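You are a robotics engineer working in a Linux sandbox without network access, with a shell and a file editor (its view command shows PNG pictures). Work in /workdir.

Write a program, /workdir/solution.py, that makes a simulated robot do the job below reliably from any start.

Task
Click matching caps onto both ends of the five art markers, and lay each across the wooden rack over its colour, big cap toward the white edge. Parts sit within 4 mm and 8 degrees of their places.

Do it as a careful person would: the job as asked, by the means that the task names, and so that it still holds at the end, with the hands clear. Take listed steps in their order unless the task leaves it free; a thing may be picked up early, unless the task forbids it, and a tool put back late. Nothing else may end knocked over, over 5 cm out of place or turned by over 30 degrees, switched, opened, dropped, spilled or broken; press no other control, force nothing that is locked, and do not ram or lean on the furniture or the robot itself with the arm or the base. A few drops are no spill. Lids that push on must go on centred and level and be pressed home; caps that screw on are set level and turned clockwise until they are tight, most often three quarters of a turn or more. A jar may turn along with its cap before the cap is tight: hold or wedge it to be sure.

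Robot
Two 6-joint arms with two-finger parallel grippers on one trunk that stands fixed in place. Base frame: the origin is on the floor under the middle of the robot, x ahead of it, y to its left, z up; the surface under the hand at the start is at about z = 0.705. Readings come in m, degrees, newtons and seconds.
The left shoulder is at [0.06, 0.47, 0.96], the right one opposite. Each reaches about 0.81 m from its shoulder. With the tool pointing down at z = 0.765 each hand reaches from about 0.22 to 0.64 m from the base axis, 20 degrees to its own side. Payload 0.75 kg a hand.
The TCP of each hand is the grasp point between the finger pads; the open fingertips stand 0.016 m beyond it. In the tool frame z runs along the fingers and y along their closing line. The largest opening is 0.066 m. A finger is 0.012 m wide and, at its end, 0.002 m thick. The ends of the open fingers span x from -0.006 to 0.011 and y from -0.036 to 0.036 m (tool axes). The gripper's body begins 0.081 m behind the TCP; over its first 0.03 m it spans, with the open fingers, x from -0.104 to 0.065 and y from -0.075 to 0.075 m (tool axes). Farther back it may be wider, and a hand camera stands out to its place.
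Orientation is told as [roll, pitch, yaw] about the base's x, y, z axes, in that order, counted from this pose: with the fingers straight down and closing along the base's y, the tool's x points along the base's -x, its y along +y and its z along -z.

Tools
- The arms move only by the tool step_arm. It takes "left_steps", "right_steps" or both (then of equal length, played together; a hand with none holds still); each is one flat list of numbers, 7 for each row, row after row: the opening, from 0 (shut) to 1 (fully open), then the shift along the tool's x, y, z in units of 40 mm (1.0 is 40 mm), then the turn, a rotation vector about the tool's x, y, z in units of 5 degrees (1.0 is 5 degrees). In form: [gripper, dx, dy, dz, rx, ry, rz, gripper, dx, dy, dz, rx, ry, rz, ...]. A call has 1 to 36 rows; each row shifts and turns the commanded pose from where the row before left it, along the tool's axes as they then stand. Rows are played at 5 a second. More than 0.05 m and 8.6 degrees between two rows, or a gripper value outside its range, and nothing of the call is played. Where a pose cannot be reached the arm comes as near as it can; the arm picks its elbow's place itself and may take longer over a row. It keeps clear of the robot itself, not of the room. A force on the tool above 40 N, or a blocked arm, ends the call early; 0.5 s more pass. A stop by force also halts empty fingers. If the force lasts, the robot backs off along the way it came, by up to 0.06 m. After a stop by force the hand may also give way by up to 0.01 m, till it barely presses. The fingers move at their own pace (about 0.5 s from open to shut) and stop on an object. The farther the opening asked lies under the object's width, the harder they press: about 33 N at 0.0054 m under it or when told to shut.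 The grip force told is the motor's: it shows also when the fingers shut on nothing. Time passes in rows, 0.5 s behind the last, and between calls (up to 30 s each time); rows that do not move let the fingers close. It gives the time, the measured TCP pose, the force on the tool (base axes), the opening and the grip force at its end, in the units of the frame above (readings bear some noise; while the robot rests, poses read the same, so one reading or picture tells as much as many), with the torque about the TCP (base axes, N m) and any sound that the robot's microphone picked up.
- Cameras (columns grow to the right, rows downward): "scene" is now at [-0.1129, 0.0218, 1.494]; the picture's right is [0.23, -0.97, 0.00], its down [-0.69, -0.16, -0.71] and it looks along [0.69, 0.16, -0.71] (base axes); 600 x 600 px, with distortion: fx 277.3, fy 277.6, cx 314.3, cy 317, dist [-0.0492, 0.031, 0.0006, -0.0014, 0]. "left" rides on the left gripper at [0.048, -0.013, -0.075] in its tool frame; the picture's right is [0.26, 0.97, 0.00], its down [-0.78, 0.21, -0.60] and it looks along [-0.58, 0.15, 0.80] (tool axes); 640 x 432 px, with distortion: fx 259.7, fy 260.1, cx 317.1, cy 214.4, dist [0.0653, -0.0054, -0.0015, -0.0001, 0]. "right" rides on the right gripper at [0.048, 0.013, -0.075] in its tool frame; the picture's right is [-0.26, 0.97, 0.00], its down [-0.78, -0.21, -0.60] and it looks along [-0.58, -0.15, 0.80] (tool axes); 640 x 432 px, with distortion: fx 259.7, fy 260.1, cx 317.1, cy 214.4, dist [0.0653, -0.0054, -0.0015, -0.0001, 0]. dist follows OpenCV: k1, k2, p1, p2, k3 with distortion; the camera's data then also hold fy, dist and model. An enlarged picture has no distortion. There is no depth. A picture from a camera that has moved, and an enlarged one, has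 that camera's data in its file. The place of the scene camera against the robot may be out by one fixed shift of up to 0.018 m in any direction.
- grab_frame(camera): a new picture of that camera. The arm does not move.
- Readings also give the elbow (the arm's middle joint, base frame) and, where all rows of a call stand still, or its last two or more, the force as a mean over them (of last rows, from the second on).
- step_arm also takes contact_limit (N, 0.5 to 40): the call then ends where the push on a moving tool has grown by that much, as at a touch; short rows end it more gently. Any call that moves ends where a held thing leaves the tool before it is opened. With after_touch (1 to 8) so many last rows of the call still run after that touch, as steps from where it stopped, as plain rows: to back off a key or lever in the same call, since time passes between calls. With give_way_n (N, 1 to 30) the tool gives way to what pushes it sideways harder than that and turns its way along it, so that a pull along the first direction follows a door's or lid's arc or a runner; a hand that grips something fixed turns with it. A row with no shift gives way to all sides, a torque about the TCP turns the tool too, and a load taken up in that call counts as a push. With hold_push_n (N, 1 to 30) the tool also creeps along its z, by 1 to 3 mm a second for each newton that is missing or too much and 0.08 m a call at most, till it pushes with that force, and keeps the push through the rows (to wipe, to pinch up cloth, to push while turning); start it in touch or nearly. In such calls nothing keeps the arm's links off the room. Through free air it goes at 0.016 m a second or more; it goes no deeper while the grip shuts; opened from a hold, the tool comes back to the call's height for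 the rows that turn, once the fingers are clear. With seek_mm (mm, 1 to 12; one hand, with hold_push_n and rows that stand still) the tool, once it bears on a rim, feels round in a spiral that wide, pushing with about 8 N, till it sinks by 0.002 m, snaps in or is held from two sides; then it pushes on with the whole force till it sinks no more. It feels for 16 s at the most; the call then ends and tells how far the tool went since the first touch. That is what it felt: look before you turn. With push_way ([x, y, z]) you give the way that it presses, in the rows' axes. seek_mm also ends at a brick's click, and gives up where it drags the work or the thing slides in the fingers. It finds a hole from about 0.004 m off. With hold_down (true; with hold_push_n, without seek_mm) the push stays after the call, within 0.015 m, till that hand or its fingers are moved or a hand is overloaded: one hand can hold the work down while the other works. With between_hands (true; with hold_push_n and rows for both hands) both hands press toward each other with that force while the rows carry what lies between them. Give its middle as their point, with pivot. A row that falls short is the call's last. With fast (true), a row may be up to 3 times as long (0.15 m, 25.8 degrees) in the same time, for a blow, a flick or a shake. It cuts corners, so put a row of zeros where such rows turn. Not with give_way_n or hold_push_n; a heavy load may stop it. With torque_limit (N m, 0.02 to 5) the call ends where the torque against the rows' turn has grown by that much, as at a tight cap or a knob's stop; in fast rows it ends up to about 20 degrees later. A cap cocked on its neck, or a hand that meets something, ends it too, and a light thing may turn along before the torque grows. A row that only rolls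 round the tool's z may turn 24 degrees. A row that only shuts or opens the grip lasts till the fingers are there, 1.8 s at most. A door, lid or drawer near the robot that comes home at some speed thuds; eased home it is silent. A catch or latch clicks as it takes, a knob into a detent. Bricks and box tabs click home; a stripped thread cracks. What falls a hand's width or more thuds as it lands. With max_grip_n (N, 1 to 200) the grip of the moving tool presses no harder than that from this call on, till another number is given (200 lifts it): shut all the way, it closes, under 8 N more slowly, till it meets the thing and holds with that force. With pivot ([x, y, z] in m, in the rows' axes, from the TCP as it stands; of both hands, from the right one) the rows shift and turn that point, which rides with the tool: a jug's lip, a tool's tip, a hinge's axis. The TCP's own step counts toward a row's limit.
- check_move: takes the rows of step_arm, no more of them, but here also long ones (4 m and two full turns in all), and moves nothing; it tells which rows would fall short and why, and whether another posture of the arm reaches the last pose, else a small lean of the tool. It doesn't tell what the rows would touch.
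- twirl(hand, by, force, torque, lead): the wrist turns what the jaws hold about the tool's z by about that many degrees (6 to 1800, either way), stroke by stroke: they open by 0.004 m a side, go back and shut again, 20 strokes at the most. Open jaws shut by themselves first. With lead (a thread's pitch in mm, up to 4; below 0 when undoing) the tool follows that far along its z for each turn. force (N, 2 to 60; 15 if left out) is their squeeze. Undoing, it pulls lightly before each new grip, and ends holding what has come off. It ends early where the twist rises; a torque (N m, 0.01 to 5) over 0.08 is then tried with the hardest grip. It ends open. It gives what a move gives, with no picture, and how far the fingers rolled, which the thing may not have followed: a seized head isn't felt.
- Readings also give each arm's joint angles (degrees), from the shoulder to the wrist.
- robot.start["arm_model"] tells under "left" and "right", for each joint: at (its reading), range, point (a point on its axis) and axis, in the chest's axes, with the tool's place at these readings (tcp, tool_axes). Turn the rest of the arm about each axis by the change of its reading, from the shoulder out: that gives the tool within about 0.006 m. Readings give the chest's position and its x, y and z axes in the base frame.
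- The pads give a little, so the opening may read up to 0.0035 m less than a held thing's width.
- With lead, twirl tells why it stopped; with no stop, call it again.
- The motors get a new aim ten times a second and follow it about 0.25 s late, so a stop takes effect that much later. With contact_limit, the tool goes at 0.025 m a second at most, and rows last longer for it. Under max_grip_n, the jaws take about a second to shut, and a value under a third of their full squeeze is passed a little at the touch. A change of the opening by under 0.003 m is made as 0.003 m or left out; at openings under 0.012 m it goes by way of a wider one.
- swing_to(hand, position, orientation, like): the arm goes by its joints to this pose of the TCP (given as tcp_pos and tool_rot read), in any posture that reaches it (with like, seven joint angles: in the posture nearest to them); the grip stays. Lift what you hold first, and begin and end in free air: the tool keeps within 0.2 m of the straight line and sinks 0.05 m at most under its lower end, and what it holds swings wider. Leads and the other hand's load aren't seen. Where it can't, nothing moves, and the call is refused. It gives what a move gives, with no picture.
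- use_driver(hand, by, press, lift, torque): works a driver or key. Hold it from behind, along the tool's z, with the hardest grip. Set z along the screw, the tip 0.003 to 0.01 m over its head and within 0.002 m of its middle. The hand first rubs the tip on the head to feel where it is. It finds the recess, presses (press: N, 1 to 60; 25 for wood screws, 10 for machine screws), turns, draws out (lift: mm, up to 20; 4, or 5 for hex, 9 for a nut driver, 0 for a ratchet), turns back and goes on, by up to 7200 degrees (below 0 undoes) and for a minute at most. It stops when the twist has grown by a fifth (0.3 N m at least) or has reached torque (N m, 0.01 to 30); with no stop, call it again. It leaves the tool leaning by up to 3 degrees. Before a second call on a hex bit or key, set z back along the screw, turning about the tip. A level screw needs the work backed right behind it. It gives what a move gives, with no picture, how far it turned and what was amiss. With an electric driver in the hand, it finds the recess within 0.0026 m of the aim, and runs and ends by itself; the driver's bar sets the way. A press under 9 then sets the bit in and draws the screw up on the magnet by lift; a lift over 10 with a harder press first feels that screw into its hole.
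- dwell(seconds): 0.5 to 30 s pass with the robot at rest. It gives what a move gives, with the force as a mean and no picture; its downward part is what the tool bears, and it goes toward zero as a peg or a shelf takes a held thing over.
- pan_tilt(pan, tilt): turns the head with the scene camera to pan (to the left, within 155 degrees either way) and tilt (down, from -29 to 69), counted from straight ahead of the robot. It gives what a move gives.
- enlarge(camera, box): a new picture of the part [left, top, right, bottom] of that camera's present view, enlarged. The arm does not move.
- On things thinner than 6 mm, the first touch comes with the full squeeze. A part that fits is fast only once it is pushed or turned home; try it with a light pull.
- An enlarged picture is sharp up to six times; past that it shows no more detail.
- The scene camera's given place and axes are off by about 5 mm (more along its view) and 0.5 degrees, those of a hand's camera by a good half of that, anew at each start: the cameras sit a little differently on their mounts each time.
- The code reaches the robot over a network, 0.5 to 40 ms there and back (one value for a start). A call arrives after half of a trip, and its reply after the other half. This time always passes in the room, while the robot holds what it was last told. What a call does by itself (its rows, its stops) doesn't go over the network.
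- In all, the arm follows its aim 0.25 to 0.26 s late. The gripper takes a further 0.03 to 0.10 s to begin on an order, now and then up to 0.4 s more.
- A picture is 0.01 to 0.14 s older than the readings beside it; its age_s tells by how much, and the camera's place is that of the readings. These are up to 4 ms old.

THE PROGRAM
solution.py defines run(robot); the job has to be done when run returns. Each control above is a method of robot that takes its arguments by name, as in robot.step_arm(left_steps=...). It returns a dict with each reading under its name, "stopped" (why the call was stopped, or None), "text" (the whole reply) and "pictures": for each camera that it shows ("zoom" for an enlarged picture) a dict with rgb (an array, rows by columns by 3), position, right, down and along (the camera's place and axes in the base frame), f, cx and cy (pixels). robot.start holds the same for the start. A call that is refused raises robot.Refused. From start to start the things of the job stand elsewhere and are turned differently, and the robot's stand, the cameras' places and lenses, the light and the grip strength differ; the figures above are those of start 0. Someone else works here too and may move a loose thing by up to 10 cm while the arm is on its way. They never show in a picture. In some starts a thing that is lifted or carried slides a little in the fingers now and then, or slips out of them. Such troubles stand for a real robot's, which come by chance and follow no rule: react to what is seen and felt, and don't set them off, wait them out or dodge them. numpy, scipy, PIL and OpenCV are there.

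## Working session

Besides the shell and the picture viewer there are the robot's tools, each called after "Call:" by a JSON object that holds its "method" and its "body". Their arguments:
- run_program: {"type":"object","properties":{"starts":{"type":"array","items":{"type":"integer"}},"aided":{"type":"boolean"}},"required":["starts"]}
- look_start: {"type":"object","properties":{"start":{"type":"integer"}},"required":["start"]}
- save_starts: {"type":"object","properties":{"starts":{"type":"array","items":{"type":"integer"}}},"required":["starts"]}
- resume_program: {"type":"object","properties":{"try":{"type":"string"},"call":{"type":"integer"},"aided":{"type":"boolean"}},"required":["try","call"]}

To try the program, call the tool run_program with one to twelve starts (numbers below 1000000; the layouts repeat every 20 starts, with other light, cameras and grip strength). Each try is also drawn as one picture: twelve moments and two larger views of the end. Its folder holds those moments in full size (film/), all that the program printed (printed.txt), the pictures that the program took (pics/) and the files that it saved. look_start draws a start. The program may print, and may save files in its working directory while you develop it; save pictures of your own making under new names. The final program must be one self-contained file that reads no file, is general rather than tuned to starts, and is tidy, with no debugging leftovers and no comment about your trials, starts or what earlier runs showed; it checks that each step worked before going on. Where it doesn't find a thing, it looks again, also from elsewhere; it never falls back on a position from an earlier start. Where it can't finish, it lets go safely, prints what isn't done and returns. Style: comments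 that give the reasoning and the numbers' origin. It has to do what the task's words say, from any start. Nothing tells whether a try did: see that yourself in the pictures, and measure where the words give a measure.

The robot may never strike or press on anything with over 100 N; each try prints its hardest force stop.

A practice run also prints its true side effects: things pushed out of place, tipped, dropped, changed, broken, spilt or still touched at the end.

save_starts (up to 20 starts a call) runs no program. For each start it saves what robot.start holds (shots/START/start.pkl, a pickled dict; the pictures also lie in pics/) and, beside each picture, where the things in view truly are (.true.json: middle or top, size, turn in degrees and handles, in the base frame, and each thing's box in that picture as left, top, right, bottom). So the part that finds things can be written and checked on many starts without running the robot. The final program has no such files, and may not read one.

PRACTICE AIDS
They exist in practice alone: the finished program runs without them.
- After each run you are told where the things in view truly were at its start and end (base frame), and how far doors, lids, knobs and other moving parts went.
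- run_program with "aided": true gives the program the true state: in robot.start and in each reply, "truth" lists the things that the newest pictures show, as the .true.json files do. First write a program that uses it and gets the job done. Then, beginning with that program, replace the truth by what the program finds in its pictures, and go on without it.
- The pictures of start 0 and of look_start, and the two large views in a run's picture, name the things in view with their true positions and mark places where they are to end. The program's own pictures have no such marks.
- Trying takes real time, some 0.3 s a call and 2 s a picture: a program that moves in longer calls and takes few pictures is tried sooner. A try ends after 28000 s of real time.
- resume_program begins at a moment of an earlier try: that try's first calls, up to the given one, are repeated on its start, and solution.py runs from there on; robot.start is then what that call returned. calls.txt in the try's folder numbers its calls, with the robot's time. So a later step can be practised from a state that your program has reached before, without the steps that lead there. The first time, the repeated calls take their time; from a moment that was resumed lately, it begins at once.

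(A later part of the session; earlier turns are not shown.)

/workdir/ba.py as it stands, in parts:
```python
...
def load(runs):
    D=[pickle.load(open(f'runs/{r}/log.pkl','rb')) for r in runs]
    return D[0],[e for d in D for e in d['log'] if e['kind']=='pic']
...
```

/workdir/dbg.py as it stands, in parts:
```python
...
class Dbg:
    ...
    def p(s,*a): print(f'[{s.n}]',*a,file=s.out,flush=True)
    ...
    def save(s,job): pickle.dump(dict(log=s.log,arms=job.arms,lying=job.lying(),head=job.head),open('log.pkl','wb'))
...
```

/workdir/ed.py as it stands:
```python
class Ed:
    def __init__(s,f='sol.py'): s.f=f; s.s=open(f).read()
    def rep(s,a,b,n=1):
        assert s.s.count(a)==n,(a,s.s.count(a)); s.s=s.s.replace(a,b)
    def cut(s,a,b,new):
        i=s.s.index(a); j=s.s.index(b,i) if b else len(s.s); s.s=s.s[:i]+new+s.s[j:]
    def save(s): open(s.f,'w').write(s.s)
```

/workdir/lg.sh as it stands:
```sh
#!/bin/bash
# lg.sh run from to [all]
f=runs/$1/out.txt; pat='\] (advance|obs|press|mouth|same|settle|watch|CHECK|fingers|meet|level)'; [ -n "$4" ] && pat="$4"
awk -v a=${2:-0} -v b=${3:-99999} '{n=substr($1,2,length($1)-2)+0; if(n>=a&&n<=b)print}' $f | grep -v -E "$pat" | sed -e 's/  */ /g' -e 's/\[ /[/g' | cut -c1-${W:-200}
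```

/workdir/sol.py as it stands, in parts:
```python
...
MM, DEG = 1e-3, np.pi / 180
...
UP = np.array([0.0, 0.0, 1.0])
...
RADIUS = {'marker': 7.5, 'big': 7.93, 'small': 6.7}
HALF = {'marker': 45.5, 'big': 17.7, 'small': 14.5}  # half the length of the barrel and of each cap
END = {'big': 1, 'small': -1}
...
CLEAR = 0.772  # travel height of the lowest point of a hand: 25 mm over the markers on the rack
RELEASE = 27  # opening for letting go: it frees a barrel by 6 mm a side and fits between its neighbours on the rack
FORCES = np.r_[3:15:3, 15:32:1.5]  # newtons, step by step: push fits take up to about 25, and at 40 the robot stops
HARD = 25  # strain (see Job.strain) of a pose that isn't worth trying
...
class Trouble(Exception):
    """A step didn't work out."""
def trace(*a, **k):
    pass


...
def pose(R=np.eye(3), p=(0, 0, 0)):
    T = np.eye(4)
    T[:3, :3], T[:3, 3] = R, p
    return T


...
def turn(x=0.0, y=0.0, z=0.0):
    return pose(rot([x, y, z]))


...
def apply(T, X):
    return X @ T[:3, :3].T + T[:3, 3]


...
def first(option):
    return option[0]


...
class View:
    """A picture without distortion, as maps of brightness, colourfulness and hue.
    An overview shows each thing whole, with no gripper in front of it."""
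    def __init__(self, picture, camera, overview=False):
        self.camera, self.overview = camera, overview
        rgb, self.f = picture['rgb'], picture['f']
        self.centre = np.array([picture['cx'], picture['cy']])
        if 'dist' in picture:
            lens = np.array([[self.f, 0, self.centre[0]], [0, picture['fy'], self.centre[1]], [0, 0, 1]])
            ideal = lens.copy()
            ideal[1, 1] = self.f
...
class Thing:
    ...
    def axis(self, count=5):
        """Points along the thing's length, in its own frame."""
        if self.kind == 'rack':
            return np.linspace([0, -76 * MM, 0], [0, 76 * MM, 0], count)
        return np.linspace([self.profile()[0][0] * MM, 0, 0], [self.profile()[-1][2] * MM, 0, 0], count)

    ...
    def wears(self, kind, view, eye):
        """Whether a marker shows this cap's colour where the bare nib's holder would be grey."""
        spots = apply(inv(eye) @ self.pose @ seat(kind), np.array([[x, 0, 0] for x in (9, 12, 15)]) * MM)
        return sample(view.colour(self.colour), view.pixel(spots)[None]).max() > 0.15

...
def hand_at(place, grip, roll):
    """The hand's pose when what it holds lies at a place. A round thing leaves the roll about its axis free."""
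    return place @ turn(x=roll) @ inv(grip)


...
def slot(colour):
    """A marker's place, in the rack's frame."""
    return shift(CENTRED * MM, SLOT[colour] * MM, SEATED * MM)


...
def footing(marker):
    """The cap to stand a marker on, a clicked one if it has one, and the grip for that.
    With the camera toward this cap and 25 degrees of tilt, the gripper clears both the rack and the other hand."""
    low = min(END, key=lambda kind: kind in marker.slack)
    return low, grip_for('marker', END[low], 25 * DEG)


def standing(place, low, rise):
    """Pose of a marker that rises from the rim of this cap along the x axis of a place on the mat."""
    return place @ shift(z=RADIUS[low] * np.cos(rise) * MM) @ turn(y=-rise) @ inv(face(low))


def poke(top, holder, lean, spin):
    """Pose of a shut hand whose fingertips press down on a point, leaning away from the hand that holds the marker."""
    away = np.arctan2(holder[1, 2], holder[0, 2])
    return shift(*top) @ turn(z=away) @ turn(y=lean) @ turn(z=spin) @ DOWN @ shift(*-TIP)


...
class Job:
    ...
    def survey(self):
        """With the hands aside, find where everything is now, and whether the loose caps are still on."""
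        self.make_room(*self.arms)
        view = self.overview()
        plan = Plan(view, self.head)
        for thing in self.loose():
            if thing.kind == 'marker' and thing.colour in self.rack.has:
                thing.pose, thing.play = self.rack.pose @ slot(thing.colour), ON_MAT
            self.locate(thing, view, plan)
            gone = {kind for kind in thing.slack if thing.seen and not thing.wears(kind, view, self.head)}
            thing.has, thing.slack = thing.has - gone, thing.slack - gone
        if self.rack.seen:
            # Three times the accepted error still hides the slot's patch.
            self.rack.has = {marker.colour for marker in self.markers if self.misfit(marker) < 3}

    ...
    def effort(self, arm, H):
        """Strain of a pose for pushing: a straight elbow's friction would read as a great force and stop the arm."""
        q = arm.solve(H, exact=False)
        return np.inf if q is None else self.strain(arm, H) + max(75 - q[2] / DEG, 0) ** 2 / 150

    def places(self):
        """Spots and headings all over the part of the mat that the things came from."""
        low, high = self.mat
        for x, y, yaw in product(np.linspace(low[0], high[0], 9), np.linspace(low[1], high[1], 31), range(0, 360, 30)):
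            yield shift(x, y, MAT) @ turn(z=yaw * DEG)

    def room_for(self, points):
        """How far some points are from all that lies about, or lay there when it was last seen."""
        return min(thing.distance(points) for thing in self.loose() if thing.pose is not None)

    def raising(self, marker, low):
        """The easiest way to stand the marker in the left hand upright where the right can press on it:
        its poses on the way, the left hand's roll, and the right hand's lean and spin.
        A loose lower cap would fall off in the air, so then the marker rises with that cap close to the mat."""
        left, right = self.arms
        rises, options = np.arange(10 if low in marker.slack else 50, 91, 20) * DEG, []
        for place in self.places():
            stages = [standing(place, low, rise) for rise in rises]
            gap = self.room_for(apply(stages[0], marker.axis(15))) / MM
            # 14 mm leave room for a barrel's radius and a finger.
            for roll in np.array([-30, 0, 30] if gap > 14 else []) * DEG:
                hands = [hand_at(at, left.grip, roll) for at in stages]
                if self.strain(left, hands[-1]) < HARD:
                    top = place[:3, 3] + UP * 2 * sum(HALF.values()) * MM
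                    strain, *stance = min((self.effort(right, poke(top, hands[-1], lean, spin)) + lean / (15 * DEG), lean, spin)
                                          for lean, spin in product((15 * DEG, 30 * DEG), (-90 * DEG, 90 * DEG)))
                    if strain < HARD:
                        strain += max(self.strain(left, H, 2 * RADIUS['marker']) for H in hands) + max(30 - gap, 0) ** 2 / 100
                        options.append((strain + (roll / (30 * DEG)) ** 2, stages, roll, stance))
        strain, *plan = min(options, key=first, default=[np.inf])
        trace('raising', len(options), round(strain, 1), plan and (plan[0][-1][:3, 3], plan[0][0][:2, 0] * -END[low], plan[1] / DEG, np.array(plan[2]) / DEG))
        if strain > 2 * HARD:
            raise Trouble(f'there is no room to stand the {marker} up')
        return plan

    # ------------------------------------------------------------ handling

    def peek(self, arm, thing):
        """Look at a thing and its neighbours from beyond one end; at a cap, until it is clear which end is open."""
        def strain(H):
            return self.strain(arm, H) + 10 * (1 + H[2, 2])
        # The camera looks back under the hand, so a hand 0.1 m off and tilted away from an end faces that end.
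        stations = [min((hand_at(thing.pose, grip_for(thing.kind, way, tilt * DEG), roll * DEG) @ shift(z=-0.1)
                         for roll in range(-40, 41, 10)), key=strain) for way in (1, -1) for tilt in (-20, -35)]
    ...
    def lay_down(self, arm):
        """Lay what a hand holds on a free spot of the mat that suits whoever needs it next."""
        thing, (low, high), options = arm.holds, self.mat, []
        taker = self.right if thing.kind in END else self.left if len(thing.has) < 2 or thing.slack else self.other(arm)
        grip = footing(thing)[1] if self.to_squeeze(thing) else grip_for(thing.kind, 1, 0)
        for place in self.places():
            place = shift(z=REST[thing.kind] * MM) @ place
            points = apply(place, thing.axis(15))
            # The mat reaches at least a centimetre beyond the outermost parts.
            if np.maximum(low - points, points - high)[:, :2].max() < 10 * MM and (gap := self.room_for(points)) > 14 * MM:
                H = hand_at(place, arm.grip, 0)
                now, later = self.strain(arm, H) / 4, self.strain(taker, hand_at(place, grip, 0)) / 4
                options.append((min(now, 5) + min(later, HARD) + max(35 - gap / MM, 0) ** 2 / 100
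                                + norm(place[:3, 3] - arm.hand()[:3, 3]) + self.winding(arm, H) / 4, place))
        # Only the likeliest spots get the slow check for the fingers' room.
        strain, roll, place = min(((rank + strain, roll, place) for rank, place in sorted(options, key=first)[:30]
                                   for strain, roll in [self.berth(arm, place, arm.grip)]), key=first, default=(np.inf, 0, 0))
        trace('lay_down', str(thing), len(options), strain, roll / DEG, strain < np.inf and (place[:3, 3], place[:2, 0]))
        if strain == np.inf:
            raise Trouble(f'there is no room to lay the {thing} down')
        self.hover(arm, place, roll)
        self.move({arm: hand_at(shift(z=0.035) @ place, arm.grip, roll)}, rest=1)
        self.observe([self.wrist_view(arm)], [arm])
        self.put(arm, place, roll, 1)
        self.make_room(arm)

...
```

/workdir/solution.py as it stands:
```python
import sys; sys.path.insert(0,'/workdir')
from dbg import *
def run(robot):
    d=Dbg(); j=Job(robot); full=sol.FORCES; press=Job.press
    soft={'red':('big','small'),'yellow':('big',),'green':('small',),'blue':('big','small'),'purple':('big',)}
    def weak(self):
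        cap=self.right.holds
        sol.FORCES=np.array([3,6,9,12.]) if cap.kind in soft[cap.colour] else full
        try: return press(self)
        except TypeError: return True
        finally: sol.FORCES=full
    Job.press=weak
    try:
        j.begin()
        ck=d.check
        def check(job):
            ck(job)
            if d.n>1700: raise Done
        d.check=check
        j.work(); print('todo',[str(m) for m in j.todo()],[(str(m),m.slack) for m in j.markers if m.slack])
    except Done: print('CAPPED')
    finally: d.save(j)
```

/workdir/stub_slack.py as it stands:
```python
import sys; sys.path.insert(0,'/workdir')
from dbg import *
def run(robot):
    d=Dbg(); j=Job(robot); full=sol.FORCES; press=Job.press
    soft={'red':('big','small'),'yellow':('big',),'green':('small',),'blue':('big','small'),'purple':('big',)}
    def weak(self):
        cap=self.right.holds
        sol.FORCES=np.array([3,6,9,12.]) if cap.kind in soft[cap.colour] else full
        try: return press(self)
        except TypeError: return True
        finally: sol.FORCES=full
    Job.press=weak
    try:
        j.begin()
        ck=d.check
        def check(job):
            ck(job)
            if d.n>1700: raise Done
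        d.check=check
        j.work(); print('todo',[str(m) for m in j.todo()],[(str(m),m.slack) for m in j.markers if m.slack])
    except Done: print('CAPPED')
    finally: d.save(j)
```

View /workdir/runs/048_start515/film.png

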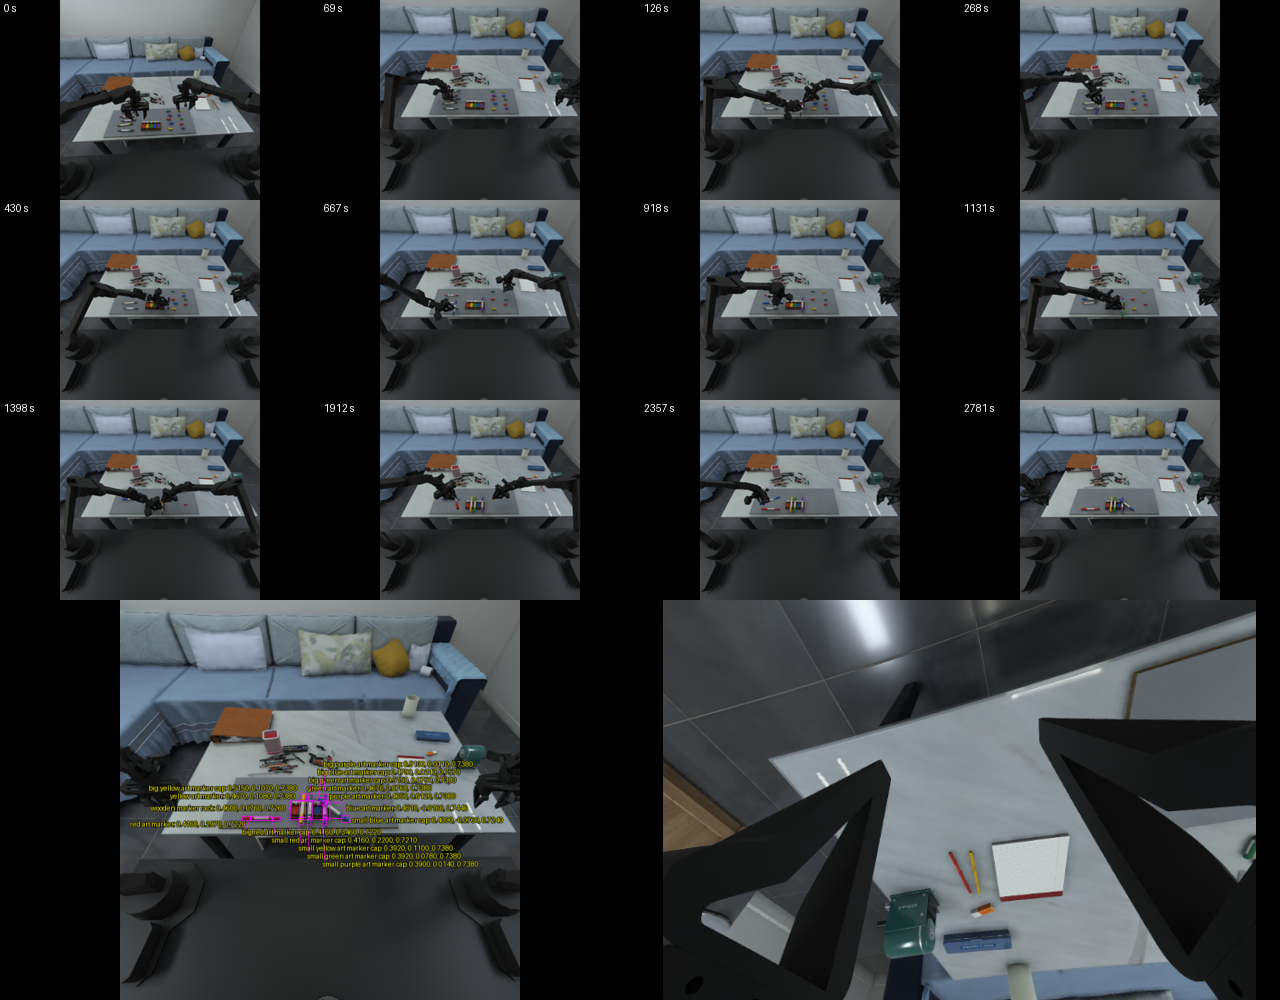

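```bash
cd /workdir && W=210 ./lg.sh 048_start515 1140 1500 '\] (advance|obs|press|mouth|same|settle|watch|fingers|meet|level|call|in_sight|stances)' | head -120
```

```text
[1146] locate yellow marker [0.68 0.56 0.41 0.42 0.36] True [456.15 113.9 737.83] moved [-0.61 0.53 0. 0. -0.01 0.14]
[1146] locate blue marker [0.55 0.4 0.27 0.5 0.34] True [529.37 307.31 721.53] moved [0.3 0.11 -0. -0. -0.01 -0.23]
[1146] locate small blue cap [-0.04 0.26 0.26 0.26] False [532.39 376.45 721.25] moved [130.12 0.13 0.55 0. -0.22 1.98]
[1146] CHECKPOINT
[1146] misfit [inf 0.26 0.13 inf 0.06]
[1146] lay_down red marker 649 0.10675757111775337 0.0 (array([0.42, 0.29, 0.72]), array([0., 1.]))
[1165] CHECKPOINT
[1165] misfit [28.16 0.18 0.11 inf 0.07]
[1168] sight small blue cap 0.78 [0. 0. 0. 0. 0. 0.]
[1172] sight small blue cap 1.0 [0. 0. 0. 0. 0. 0.]
[1172] plan small blue cap left 0.0 tilt 0 way 1 roll 0
[1176] sight small blue cap 0.81 [0. 0. 0. 0. 0. 0.]
[1183] lay_down small blue cap 1886 8.814709854842835 20.0 (array([0.42, -0.05, 0.72]), array([-0.5 , -0.87]))
[1206] locate blue marker [0.05 0.5 0.74] True [386.53 -106.45 721.5 ] moved [-415.31 137.39 1.51 0.28 0.08 149.14]
[1206] locate small blue cap [0.56 0.24 0.53 0.12 0.53] True [419.32 -53.65 720.7 ] moved [1.39 2.46 -0. -0. -0. -2.1 ]
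[1206] CHECKPOINT
[1206] misfit [28.2 0.16 0.12 inf 0.06]
[1210] sight blue marker 0.79 [0. 0. 0. 0. 0. 0.]
[1210] plan blue marker left 5.1 tilt 20 way 1 roll 20
[1214] sight blue marker 0.79 [0. 0. 0. 0. 0. 0.]
[1231] plan small blue cap right 0.0 tilt -5 way 1 roll 0
[1235] sight small blue cap 0.0 [0. 0. 0. 0. 0. 0.]
[1235] PRINT the small blue cap is not where it was: looking again
[1247] locate red marker [0.49 0.44 0.27 0.15 0.1 0.24 0.19 0.12 0.15] False [418.86 287.47 721.5 ] moved [0.22 -0. 0. 0. -0.01 0.1 ]
[1247] locate small blue cap [-0.2 0.33 0.08] False [455.78 184.41 720.7 ] moved [-221.04 -95.63 0. -0. 0. -152.33]
[1247] CHECKPOINT
[1247] misfit [inf 0.17 0.13 inf 0.09]
[1250] locate small blue cap [0.05] False [419.32 -53.65 720.7 ] moved [0. 0. 0. 0. 0. 0.]
[1253] locate small blue cap [0.05] False [419.32 -53.65 720.7 ] moved [0. 0. 0. 0. 0. 0.]
[1256] locate small blue cap [0.05 0.32] False [451.27 55.06 720.7 ] moved [-109.07 -30.71 0. 0. -0. 121.07]
[1259] locate small blue cap [0.05 0.29] False [464.17 54.86 720.7 ] moved [-115.75 -19.68 0. 0. 0. 120.23]
[1261] lay_down blue marker 812 0.2500034777015701 0.0 (array([0.5 , 0.27, 0.72]), array([0.5 , -0.87]))
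[1280] PRINT the small blue cap is nowhere to be seen: looking again
[1285] locate small blue cap [-0.2 0.18 0.45 0.12 0.43] False [470.09 323.45 720.7 ] moved [-346.43 -157.4 0.01 0.01 0. -120.99]
[1285] CHECKPOINT
[1285] misfit [28.17 0.17 0.09 inf 0.09]
[1285] squeeze red marker big 0.0 0.0
[1289] sight red marker 0.9 [-0.5 -0.11 0.01 -0. 0.01 0.27]
[1296] raising 159 inf (array([0.42, -0.19, 0.79]), array([-0. , -0.98]), np.float64(-29.999999999999996), array([15., 90.]))
[1296] PRINT there is no room to stand the red marker up: looking again
[1301] locate blue marker [0.38 0.12 0.07 0.15 0.12 0.07 0.08 0.16 0.16] False [500.61 269.66 721.5 ] moved [0.12 -0.28 0. -0. 0. 0.46]
[1301] locate small blue cap [-0.2 0.08 0.59] True [527.51 229.68 720.7 ] moved [-297.51 -58.92 0.01 -0. -0. -112.52]
[1301] CHECKPOINT
[1301] misfit [inf 0.16 0.09 inf 0.09]
[1301] lay_down red marker 635 0.08754738023431813 0.0 (array([0.42, 0.29, 0.72]), array([0., 1.]))
[1318] locate small blue cap [0.39 0.27 0.64 0.24 0.4 ] True [470.84 323.39 719.6 ] moved [109.21 -8.06 -1.11 1.16 5.6 -11.15]
[1318] CHECKPOINT
[1318] misfit [28.44 0.18 0.1 inf 0.09]
[1318] squeeze red marker big 0.0 0.0
[1322] sight red marker 0.9 [-0.37 -0.08 0.01 -0. 0. 0.29]
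[1329] raising 182 inf (array([0.42, -0.19, 0.79]), array([-0. , -0.98]), np.float64(-29.999999999999996), array([15., 90.]))
[1329] PRINT there is no room to stand the red marker up: looking again
[1336] locate blue marker [0.06 0.07 0.09 0.09 0.08 0.1 0.07 0.14 0.14] False [346.27 431.99 721.5 ] moved [-218.57 -48.7 0.01 0.01 0. 149.12]
[1336] CHECKPOINT
[1336] misfit [inf 0.18 0.12 inf 0.06]
[1336] lay_down red marker 632 0.10623371975670604 0.0 (array([0.42, 0.29, 0.72]), array([0., 1.]))
[1353] locate small blue cap [0.72 0.27 0.69 0.1 0.45] True [472.76 324.51 717.06] moved [0.25 -0.83 -1.17 0. 0.09 -1.11]
[1353] CHECKPOINT
[1353] misfit [28.35 0.17 0.11 inf 0.07]
[1353] squeeze red marker big 0.0 0.0
[1357] sight red marker 0.89 [-0.48 -0.13 0.01 -0. 0.01 0.28]
[1364] raising 182 inf (array([0.42, -0.19, 0.79]), array([-0. , -0.98]), np.float64(-29.999999999999996), array([15., 90.]))
[1364] PRINT there is no room to stand the red marker up: looking again
[1371] locate blue marker [0.06 0.13 0.06 0.13 0.08 0.06 0.08 0.16 0.16] False [346.21 437.99 721.5 ] moved [-223.7 -45.87 0.02 0.01 0. 149.05]
[1371] CHECKPOINT
[1371] misfit [inf 0.19 0.09 inf 0.06]
[1371] lay_down red marker 632 0.10791720894953727 0.0 (array([0.42, 0.29, 0.72]), array([0., 1.]))
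[1388] CHECKPOINT
[1388] misfit [28.24 0.19 0.14 inf 0.05]
[1392] sight small blue cap 0.81 [0. 0. 0. 0. 0. 0.]
[1395] sight small blue cap 0.81 [0. 0. 0. 0. 0. 0.]
[1395] plan small blue cap left 0.0 tilt 0 way 1 roll 0
[1400] sight small blue cap 0.83 [0. 0. 0. 0. 0. 0.]
[1406] lay_down small blue cap 1902 9.297612049876236 25.0 (array([0.42, -0.05, 0.72]), array([-0.5 , -0.87]))
[1430] locate blue marker [0.05 0.44 0.41 0.33 0.27 0.31 0.27] False [463.48 -21.6 721.5 ] moved [230.49 -182.28 -0.06 0.01 0.01 104.81]
[1430] locate small blue cap [0.05 0.38 1. 0.04 0.65] True [416.61 -71.78 720.7 ] moved [18.44 9.17 -0. 0. -0. 168.64]
[1430] CHECKPOINT
[1430] misfit [28.21 0.18 0.1 inf 0.18]
[1433] locate blue marker [0.05 0. 0. ] False [500.77 269.89 721.51] moved [0. 0. 0. 0. 0. 0.]
[1436] locate blue marker [0.05 0.08 0.06 0.1 0.16 0.15 0.18] False [675.79 214.05 721.5 ] moved [138.11 121.15 -0.04 -0. 0.01 -30.51]
[1439] locate blue marker [0.05 0.5 0.53] True [457.49 -39.51 721.5 ] moved [242.75 -196.66 -0.07 -0.01 0.01 -82.23]
[1444] sight small blue cap 0.9 [0. 0. 0. 0. 0. 0.]
[1450] sight blue marker 0.13 [-5.11 0.38 -9.9 0. -1.26 0.73]
[1450] PRINT the blue marker is not where it was: looking again
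[1463] locate blue marker [-0.09 0.6 0.53 0.32 0.27 0.34 0.27] True [458.9 -25.33 722.72] moved [-9.99 -10.17 1.22 -10.52 -0.85 -168.33]
[1463] locate small blue cap [0.8] True [419.85 -72.19 716.11] moved [-2.83 -4.24 -2.19 -0. -2.5 -4.42]
[1463] CHECKPOINT
[1463] misfit [28.18 0.17 0.1 inf 0.18]
[1463] squeeze red marker big 0.0 0.0
[1467] sight red marker 0.89 [-0.37 -0.12 0.01 0. -0. 0.4 ]
[1475] raising 130 inf (array([0.42, -0.19, 0.79]), array([-0. , -0.98]), np.float64(-29.999999999999996), array([15., 90.]))
[1475] PRINT there is no room to stand the red marker up: looking again
[1482] locate blue marker [0.67 0.6 0.53 0.34 0.28 0.32 0.26] True [457.03 -24. 726.68] moved [0.33 2.28 3.96 0. -5.42 3.2 ]
[1482] lay_down red marker 869 0.10654923665198875 0.0 (array([0.42, 0.29, 0.72]), array([0., 1.]))
[1497] CHECKPOINT
[1497] misfit [28.29 0.18 0.08 inf 0.13]
```

```bash
cd /workdir && cat pq.py | head -40; for f in runs/0[2-4]*/out.txt; do r=$(basename $(dirname $f)); case $r in 048*) continue;; esac; n=$(grep -c -E "clicked .* cap [01]" $f); z=$(grep -E "clicked .* cap 0" $f | awk '{printf "%s-%s ",$3,$4}'); [ "$n" -gt 0 ] && echo "$r $n $z"; done | awk '{ if (NF>2) print; else c++ } END {print c, "runs without slack"}'
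```

```text
import glob,re,sys,numpy as np
rows=[]
for f in sorted(glob.glob('runs/04[0-9]*/out.txt')+glob.glob('runs/05[0-9]*/out.txt')+glob.glob('runs/03[5-9]*/out.txt')):
    cur=[]
    for l in open(f):
        m=re.match(r'\[(\d+)\] press ([\d.]+) \[\s*([-\d.e]+)',l)
        if m: cur.append((float(m[2]),float(m[3]),int(m[1])))
        elif cur and 'SOUND' not in l:
            rows.append((f.split('/')[1],cur,l.strip())); cur=[]
g12=np.array([[g for F,g,n in c if F==12][0] for _,c,_ in rows if any(F==12 for F,g,n in c)])
print(len(rows),np.percentile(g12,[1,10,50,90,95,99]).round(1))
for r,c,l in rows:
    g=[g for F,g,n in c if F==12]
    if g and g[0]>2.6: print(r,c[0][2],[round(g,1) for F,g,n in c],l[:45])
023_start11 10 small-purple small-purple 
029_start7 9 small-green 
030_start7 2 small-green 
032_start7 2 small-green 
033_start14 9 big-purple big-blue small-green big-yellow big-red small-red 
033_start16 10 big-red small-red big-yellow small-green big-blue small-blue big-purple 
033_start19 10 big-purple big-blue small-green big-yellow big-red small-red 
037_start202 10 small-blue 
037_start219 10 big-green 
042_start405 10 small-green 
042_start409 10 big-blue small-red 
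042_start510 10 small-blue big-red 
042_start514 10 big-purple big-red 
044_start409 10 big-blue small-red 
047_start600 10 big-blue 
047_start608 10 small-red 
44 runs without slack
```

```bash
cd /workdir && cat dbg.py; ls runs/048_start515 | head -30; cat lw.py | head -40
```

```text
import sol, pickle, cv2, numpy as np, os, time
from sol import *
np.set_printoptions(precision=2,suppress=True,linewidth=250)
class Dbg:
    def __init__(s,draw=True):
        s.out=open('out.txt','w'); s.log=[]; s.n=0; s.npic=0; s.draw=draw; os.makedirs('fits',exist_ok=True); sol.trace=s; sol.print=lambda *a:(s.p('PRINT',*a),print(*a))
    def p(s,*a): print(f'[{s.n}]',*a,file=s.out,flush=True)
    def __call__(s,kind,*a):
        if kind=='call':
            j,c=a; s.n+=1; r=j.reply
            s.log.append(dict(n=s.n,kind='call',r={k:v for k,v in r.items() if k not in('pictures','truth')},aim={x.side:x.aim.copy() for x in j.arms},q={x.side:x.q.copy() for x in j.arms}))
            if r['stopped']: s.p('STOPPED',r['stopped'],extra(r))
            for k in r:
                if k=='heard': s.p('SOUND',r[k])
        elif kind=='picture':
            j,cam,pic,r=a; s.n+=1
            s.log.append(dict(n=s.n,kind='pic',cam=cam,pic={k:v for k,v in pic.items() if k!='rgb'},truth=r.get('truth'),hand={x.side:x.hand() for x in j.arms},eye={x.side:x.eye for x in j.arms},grip={x.side:x.grip for x in j.arms}))
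        elif kind=='settle': s.p('settle',a[0].side,a[1],a[2][:3]/MM,a[2][3:]/DEG)
        elif kind=='observe':
            f,part,shapes,owners=a; sd=np.sqrt(np.diag(f.cov)); o=[]
            for k,sl in part.items():
                n=sl.stop-sl.start; u=np.r_[[MM]*3,[DEG]*3][:n]
                if isinstance(k,Arm): o.append(f'{k.side} {f.x[sl]/u} ')
                if n==5: o.append(f'<{k}> {f.x[sl]/u} '+' '.join(f'{sh[0].camera[0]}{h}/{t}' for sh,w,h,t in zip(shapes,owners,f.hits,f.tried) if w is k))
            s.p('obs',*o,'hits',f.hits.sum(),f.tried.sum())
        elif kind=='checkpoint': s.check(a[0]); s.p('misfit',np.array([a[0].misfit(m) for m in a[0].markers]))
        elif kind=='locate':
            j,t,sh,at=a
            if at is None: s.p('locate',t,'NONE')
            else:
                mv=None if t.pose is None else between(t.pose,at)/UNITS
                s.p('locate' if (mv is None or len(sh)>1 or abs(mv).max()>4 or not t.seen) else 'same',t,np.round(sh,2),t.seen,at[:3,3]/MM,'moved',mv)
        elif kind=='fit':
            if s.draw and len(a[0])>1 and len(a[3].x)!=6: s.drawn=1; draw(f'fits/{s.n:03d}',*a)
        else: s.p(kind,*a)
    def check(s,job):
        r=job.robot; job.robot=None; pickle.dump(job,open(f'ck{s.n}.pkl','wb')); job.robot=r; s.p('CHECKPOINT')
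    def resume(s,robot,run,n):
        j=pickle.load(open(f'/workdir/runs/{run}/ck{n}.pkl','rb')); j.robot=robot; s.n=n; return j
    def save(s,job): pickle.dump(dict(log=s.log,arms=job.arms,lying=job.lying(),head=job.head),open('log.pkl','wb'))
def draw(name,shapes,Ts,found,fit=None,sc=1.5):
    views=list({id(x[0]):x[0] for x in shapes}.values())
    for k,v in enumerate(views):
        im=cv2.resize(v.raw[...,::-1],None,fx=sc,fy=sc,interpolation=cv2.INTER_CUBIC).copy()
        for (vv,ed,col),T,f in zip(shapes,Ts,found):
            if vv is not v: continue
            X=apply(T,ed(inv(T)[:3,3])[:,:3])
            for p in v.pixel(X[X[:,2]>0.02]):
                if np.abs(p).max()<5000: cv2.circle(im,tuple(np.round((p+.5)*sc-.5).astype(int)),1,(255,255,0),-1)
            for p in f[1]: cv2.circle(im,tuple(np.round((p+.5)*sc-.5).astype(int)),1,(0,0,255) if col!='red' else (0,255,255),-1)
        cv2.imwrite(name+('' if k==0 else f'_{k}')+'.jpg',im,[1,90])
def true_things(truth):
    tr={t['name']:t for t in truth}; out=[]
    def ly(t,yaw,z): return pose(rot([0,0,yaw*DEG]),[*t['centre'][:2],z])
    for c in HUE:
        t=tr.get(f'{c} art marker')
        if t: out.append(Thing('marker',c,ly(t,t['yaw']-5+180,.7215)@shift(-0.0175)))
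        for k in('big','small'):
            t=tr.get(f'{k} {c} art marker cap')
            if t: out.append(Thing(k,c,ly(t,t['yaw']+(180 if k=='small' else 0),MAT+(.008 if k=='big' else .007))))
    t=tr['wooden marker rack']; out.append(Thing('rack',None,ly(t,t['yaw'],.724)@shift(-.007)))
    return out

import json
def load_pic(f):
    p=json.load(open(f[:-4]+'.json')); p['rgb']=cv2.imread(f)[...,::-1].copy(); return p

def rel(j,kind=None):
    L,R=j.arms; kind=R.holds.kind; M=L.hand()@L.grip@turn(z=(kind=='small')*np.pi); C=R.hand()@R.grip@shift(HALF[kind]*MM)@turn(z=np.pi)
    p=apply(inv(M),C[:3,3]); a=M[:3,:3].T@C[:3,0]; B=R.hand()[:3,:3].T@M[:3,:3]
    return f'x {p[0]/MM:.1f} lat {(B@[0,p[1],p[2]])[1:]/MM} ang {(B@[0,a[1],a[2]])[1:]/DEG} gL {L.grip[:3,3]/MM} gR {R.grip[:3,3]/MM} pitch {L.grip[2,0]/DEG:.1f} {R.grip[2,0]/DEG:.1f}'
def extra(r): return [l for l in r['text'].split('\n') if not l.startswith(('left','right','chest','head','clock'))]

import glob
class Replay:
    """Feeds the logged replies of a run up to call N, then goes on with the live robot (if any)."""
    def __init__(s,robot,run,n0,N):
        s.live,s.n,s.N=robot,n0,N
        s.log={e['n']:e for e in pickle.load(open(f'/workdir/runs/{run}/log.pkl','rb'))['log']}
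        pn=[n for n,e in s.log.items() if e['kind']=='pic']
        F=[f for f in sorted(glob.glob(f'/workdir/runs/{run}/pics/*.png'),key=lambda f:int(f.split('/')[-1].split('_')[0])) if not f.split('/')[-1].startswith('000')]
        s.files=dict(zip(pn,F[len(F)-len(pn):])); s.Refused=robot.Refused if robot else KeyError
    def __getattr__(s,name):
        def f(**k):
            s.n+=1
            if s.n>s.N:
                if s.live is None: raise StopIteration
                return getattr(s.live,name)(**k)
            e=s.log[s.n]
            assert (e['kind']=='pic')==(name in('enlarge','grab_frame')),(s.n,name)
            if e['kind']=='call': return e['r']
            return {'pictures':{'x':{**e['pic'],'rgb':cv2.imread(s.files[s.n])[...,::-1].copy()}},'truth':e['truth']}
        return f
def replay(d,robot,run,N):
    n0=max(n for n in (int(f.split('/ck')[-1][:-4]) for f in glob.glob(f'/workdir/runs/{run}/ck*.pkl')) if n<=N)
    return d.resume(Replay(robot,run,n0,N),run,n0)
class Done(Exception): pass
calls.txt
ck1095.pkl
ck1112.pkl
ck1129.pkl
ck1146.pkl
ck1165.pkl
ck1206.pkl
ck1247.pkl
ck1285.pkl
ck1301.pkl
ck1318.pkl
ck1336.pkl
ck1353.pkl
ck1371.pkl
ck1388.pkl
ck1430.pkl
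ck1463.pkl
ck1497.pkl
ck173.pkl
ck255.pkl
ck284.pkl
ck432.pkl
ck454.pkl
ck471.pkl
ck493.pkl
ck512.pkl
ck654.pkl
ck724.pkl
ck872.pkl
ck9.pkl
# kinematic test of the loose-cap travels: worst extra tilt, lowest point
import sys,copy
from dbg import *
from multiprocessing import Pool
def case(a):
    run,way,tilt,k1,both=a
    ck=sorted(glob.glob(f'runs/{run}/ck*.pkl'),key=lambda f:int(f.split('ck')[-1][:-4]))[1]
    j=pickle.load(open(ck,'rb')); L,R=j.arms; L.force=R.force=0; out=[]; info=[]
    sol.trace=lambda k,*a: info.append(a) if k=='level_way' else None
    rec=[]
    def go(goals,**o):
        for arm,q in goals.items():
            if q is None: raise Trouble('out of reach')
            if arm.holds and arm.holds.slack:
                for s in np.linspace(0,1,7):
                    H=arm.hand(arm.q+(q-arm.q)*s); rec.append((np.arcsin((H@arm.grip)[2,0])/DEG,apply(H,arm.outline())[:,2].min()))
            arm.q=q.copy(); arm.aim=q.copy(); arm.tcp=arm.chain(q)[0]
    j.go=go; j.anchor=lambda arm:None; j.watch=lambda **k:True; j.advance=lambda *a:True; j.settle=lambda arm,H,*a,**k:j.move({arm:H})
    j.observe=lambda *a,**k:None; j.wrist_view=lambda a:None; j.jaws=lambda arm,o:setattr(arm,'opening',o); j.sight=lambda arm,t:t.pose; j.close_up=lambda p:None
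    m=[m for m in j.markers if not m.has][0]; k2,=set(END)-{k1}
    def step(name,f,lim=0):
        rec.clear(); info.clear()
        try: f()
        except Trouble as t: out.append((name,'T',str(t))); return
        r=np.array(rec) if rec else np.zeros((1,2))+[0,1]
        out.append((name,round(float(np.abs(r[:,0]).max()),1),round(float(r[:,1].min()),3),[tuple(map(float,i)) for i in info]))
    L.holds,L.grip,L.opening=m,grip_for('marker',way,tilt*DEG),0
    def cap(k): R.holds,R.grip,R.opening=j.caps[k,m.colour],grip_for(k,1,0),0
    cap(k1)
    try: j.meet()
    except Trouble: return a,[('meet0','T','')]
    m.has={k1}; m.slack={k1}; R.holds=None
    step('aside',lambda:j.make_room(L,R)); cap(k2); step('meet',j.meet); m.has=set(END); R.holds=None
    m.slack=set(END) if both else {k2}
    step('lay',lambda:j.lay_down(L))
    if L.holds: return a,out
    low,grip=footing(m); st,roll=j.berth(L,m.pose,grip,m)
    if st>HARD: out.append(('regrip','T',st)); return a,out
    if k1=='big' and way>0 or k1=='small' and way<0 or abs(tilt)!=35: return a,out
    j.pick(L,m,grip,roll)
```

```bash
cd /workdir && for d in runs/0[34]*; do n=$(ls $d/ck*.pkl 2>/dev/null | wc -l); [ $n -gt 3 ] && { r=$(basename $d); s=${r##*start}; echo "$((s%20)) $r $n"; }; done | sort -n | awk '{a[$1]=$2} END {for (k in a) printf "%s:%s ", k, a[k]; print ""}'; cat rr.py | head -30
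```

```text
0:047_start600 1:043_start401 2:037_start202 3:037_start203 4:037_start204 5:042_start405 6:038_start306 7:030_start7 8:048_start608 9:044_start409 10:048_start510 11:042_start511 12:044_start512 13:042_start513 14:043_start514 15:048_start515 16:048_start516 17:044_start517 18:037_start218 19:037_start219 
# room for standing a marker up, in every layout with all else still lying
import sys,time
from dbg import *
from multiprocessing import Pool
def case(a):
    run,low,both=a
    ck=sorted(glob.glob(f'runs/{run}/ck*.pkl'),key=lambda f:int(f.split('ck')[-1][:-4]))
    j=pickle.load(open(ck[0],'rb')); k=pickle.load(open(ck[1],'rb')); j.arms=j.left,j.right=k.arms; L,R=j.arms; info=[]
    sol.trace=lambda k,*a: info.append(a) if k=='raising' else None
    m=max(j.markers,key=j.urgency); m.has=set(END); m.slack=set(END) if both else set(END)-{low}
    low,grip=footing(m); L.holds,L.grip,L.opening=m,grip,0; t=time.time()
    try: j.raising(m,low)
    except Trouble: pass
    return run[-3:],low,both,info[0][0],float(info[0][1]),round(time.time()-t)
if __name__=='__main__':
    runs={}
    for f in sorted(glob.glob('runs/0[34]*/log.pkl')):
        r=f.split('/')[1]
        if r>='036' and len(glob.glob(f'runs/{r}/ck*'))>2 and min(int(g.split('ck')[-1][:-4]) for g in glob.glob(f'runs/{r}/ck*'))<20: runs[int(r.split('start')[1])%20]=r
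    print(sorted(runs),flush=True)
    with Pool(2) as p:
        for r in p.imap(case,[(runs[k],'big',b) for k in sorted(runs) for b in(0,1)]): print(*r,flush=True)
```

```bash
cd /workdir && cat > e24.py <<'E'
import shutil; shutil.copy('old/sol_e23.py','sol.py')
from ed import Ed
e=Ed()
e.rep('''    An overview shows each thing whole, with no gripper in front of it."""''','''    An overview is taken with the hands aside, and shows each thing whole."""''')
e.cut('''    def raising(self''','''    # ------------------------------------------------------------ handling''','''    def stands(self):
        """Free spots where the right hand can press on a marker that the left holds upright, the easiest first.
        Each is (strain, place, the left hand's roll, the right hand's lean and spin)."""
        left, right = self.arms
        low, found = footing(left.holds)[0], []
        for place, roll in product(self.places(), np.array([-30, 0, 30]) * DEG):
            H = hand_at(standing(place, low, 90 * DEG), left.grip, roll)
            if self.strain(left, H) < HARD and self.room_for(place[None, :3, 3]) > ELBOW_ROOM:
                top = place[:3, 3] + UP * 2 * sum(HALF.values()) * MM
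                strain, *stance = min((self.effort(right, poke(top, H, lean, spin)) + lean / (15 * DEG), lean, spin)
                                      for lean, spin in product((15 * DEG, 30 * DEG), (-90 * DEG, 90 * DEG)))
                found.append((strain + (roll / (30 * DEG)) ** 2, place, roll, stance))
        return sorted(found, key=first)

    def raising(self, marker, low):
        """The easiest way to stand the marker up: its poses on the way, the left hand's roll, and the right hand's stance.
        A loose lower cap would fall off in the air, so then the marker rises with that cap close to the mat.
        Lying flat, it may be out of reach or over the rack, so it may also swing round that cap as it rises."""
        rises, best = np.arange(10 if low in marker.slack else 50, 91, 20) * DEG, [2 * HARD]
        for strain, place, roll, stance in self.stands():
            for swing in (0, -0.7, 0.7, -1.4, 1.4):
                cost = strain + swing ** 2
                stages = [standing(place @ turn(z=swing * (90 * DEG - rise)), low, rise) for rise in rises]
                if cost < best[0] and (gap := self.room_for(np.vstack([apply(at, marker.axis(15)) for at in stages]))) > ELBOW_ROOM:
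                    cost += max(self.strain(self.left, hand_at(at, self.left.grip, roll), 2 * RADIUS['marker']) for at in stages)
                    best = min(best, [cost + max(30 - gap / MM, 0) ** 2 / 100, stages, roll, stance], key=first)
        strain, *plan = best
        trace('raising', round(strain, 1), plan and (plan[0][-1][:3, 3], plan[0][0][:2, 0] * -END[low], plan[0][-2][:2, 0] * -END[low], plan[1] / DEG, np.array(plan[2]) / DEG))
        if not plan:
            raise Trouble(f'there is no room to stand the {marker} up')
        return plan

''')
e.rep('''(gap := self.room_for(points)) > 14 * MM:''','''(gap := self.room_for(points)) > ELBOW_ROOM:''')
e.rep('''RELEASE = 27 ''','''ELBOW_ROOM = 14 * MM  # the least room round the axis of a thing that is set down: its radius and a finger
RELEASE = 27 ''')
e.rep('''            gone = {kind for kind in thing.slack if thing.seen and not thing.wears(kind, view, self.head)}
            thing.has, thing.slack = thing.has - gone, thing.slack - gone
''','''            # A hand with a load stays over the mat, and may hide a cap.
            if thing.seen and not (self.left.holds or self.right.holds):
                gone = {kind for kind in thing.slack if not thing.wears(kind, view, self.head)}
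                thing.has, thing.slack = thing.has - gone, thing.slack - gone
''')
e.s=e.s.replace('ELBOW_ROOM','LEEWAY')
e.save()
E
python3 e24.py && cat > rr.py <<'E'
# room for standing a marker up, in every layout with all else still lying or all else shelved
import sys,time
from dbg import *
from multiprocessing import Pool
def case(a):
    run,low,both,late=a
    ck=sorted(glob.glob(f'runs/{run}/ck*.pkl'),key=lambda f:int(f.split('ck')[-1][:-4]))
    j=pickle.load(open(ck[0],'rb')); k=pickle.load(open(ck[1],'rb')); j.arms=j.left,j.right=k.arms; L,R=j.arms; info=[]; R.holds=None
    sol.trace=lambda k,*a: info.append(a) if k=='raising' else None
    m=(min if late else max)(j.markers,key=j.urgency); m.has=set(END); m.slack=set(END) if both else set(END)-{low}
    if late:
        for o in j.markers:
            if o is not m: o.has=set(END); o.pose=j.rack.pose@slot(o.colour)
    low,grip=footing(m); L.holds,L.grip,L.opening=m,grip,0; t=time.time()
    try: j.raising(m,low)
    except Trouble: pass
    return int(run.split('start')[1])%20,both,late,float(info[0][0]),round(time.time()-t),info[0][1]
if __name__=='__main__':
    runs={}
    for f in sorted(glob.glob('runs/0[34]*/log.pkl')):
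        r=f.split('/')[1]
        if r>='030' and len(glob.glob(f'runs/{r}/ck*'))>2 and min(int(g.split('ck')[-1][:-4]) for g in glob.glob(f'runs/{r}/ck*'))<20: runs[int(r.split('start')[1])%20]=r
    print(sorted(runs),flush=True)
    with Pool(2) as p:
        for r in p.imap(case,[(runs[k],'big',b,l) for k in sorted(runs) for b,l in((0,0),(1,0),(1,1))]): print(*r[:5],*([] if r[3]<8 else r[5]),flush=True)
E
time python3 rr.py 2>&1 | cut -c1-200
```

```text
[0, 1, 2, 3, 4, 5, 6, 8, 9, 10, 11, 12, 13, 14, 15, 16, 17, 18, 19]
0 0 0 1.0 12
0 1 0 2.1 17
0 1 1 2.2 19
1 0 0 1.0 9
1 1 0 2.9 14
1 1 1 2.9 15
2 0 0 1.0 14
2 1 0 2.2 19
2 1 1 2.2 25
3 0 0 1.3 13
3 1 0 3.5 16
3 1 1 2.6 21
4 0 0 1.0 10
4 1 0 2.6 14
4 1 1 2.6 15
5 0 0 1.0 15
5 1 0 2.1 20
5 1 1 2.0 24
6 0 0 1.0 14
6 1 0 2.3 23
6 1 1 2.2 26
8 0 0 1.0 10
8 1 0 2.2 18
8 1 1 2.2 23
9 0 0 1.0 15
9 1 0 2.4 24
9 1 1 2.4 28
10 0 0 2.3 9
10 1 0 4.5 11
10 1 1 4.5 13
11 0 0 1.0 14
11 1 0 2.1 25
11 1 1 2.1 26
12 0 0 1.0 14
12 1 0 2.3 23
12 1 1 2.3 25
13 0 0 1.9 9
13 1 0 3.5 12
13 1 1 3.0 13
14 0 0 1.0 11
14 1 0 2.1 17
14 1 1 2.1 19
15 0 0 2.9 9
15 1 0 4.0 10
15 1 1 2.8 11
16 0 0 1.0 10
16 1 0 2.8 15
16 1 1 3.5 16
17 0 0 1.0 10
17 1 0 2.7 14
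17 1 1 2.7 16
18 0 0 1.0 15
18 1 0 2.0 18
18 1 1 2.0 25
19 0 0 1.0 13
19 1 0 2.2 24
19 1 1 2.2 26
real	7m56.372s
user	14m28.631s
sys	0m0.690s
```

```bash
cd /workdir && cp sol.py old/sol_e24.py && sed -i 's/^    except Done: print(.CAPPED.)$/        j.stop(); j.report()\n&/; s/d.n>1700/d.n>2200/' stub_slack.py && cat stub_slack.py | tail -12 && cp stub_slack.py solution.py
```

```text
    Job.press=weak
    try:
        j.begin()
        ck=d.check
        def check(job):
            ck(job)
            if d.n>2200: raise Done
        d.check=check
        j.work(); print('todo',[str(m) for m in j.todo()],[(str(m),m.slack) for m in j.markers if m.slack])
        j.stop(); j.report()
    except Done: print('CAPPED')
    finally: d.save(j)
```

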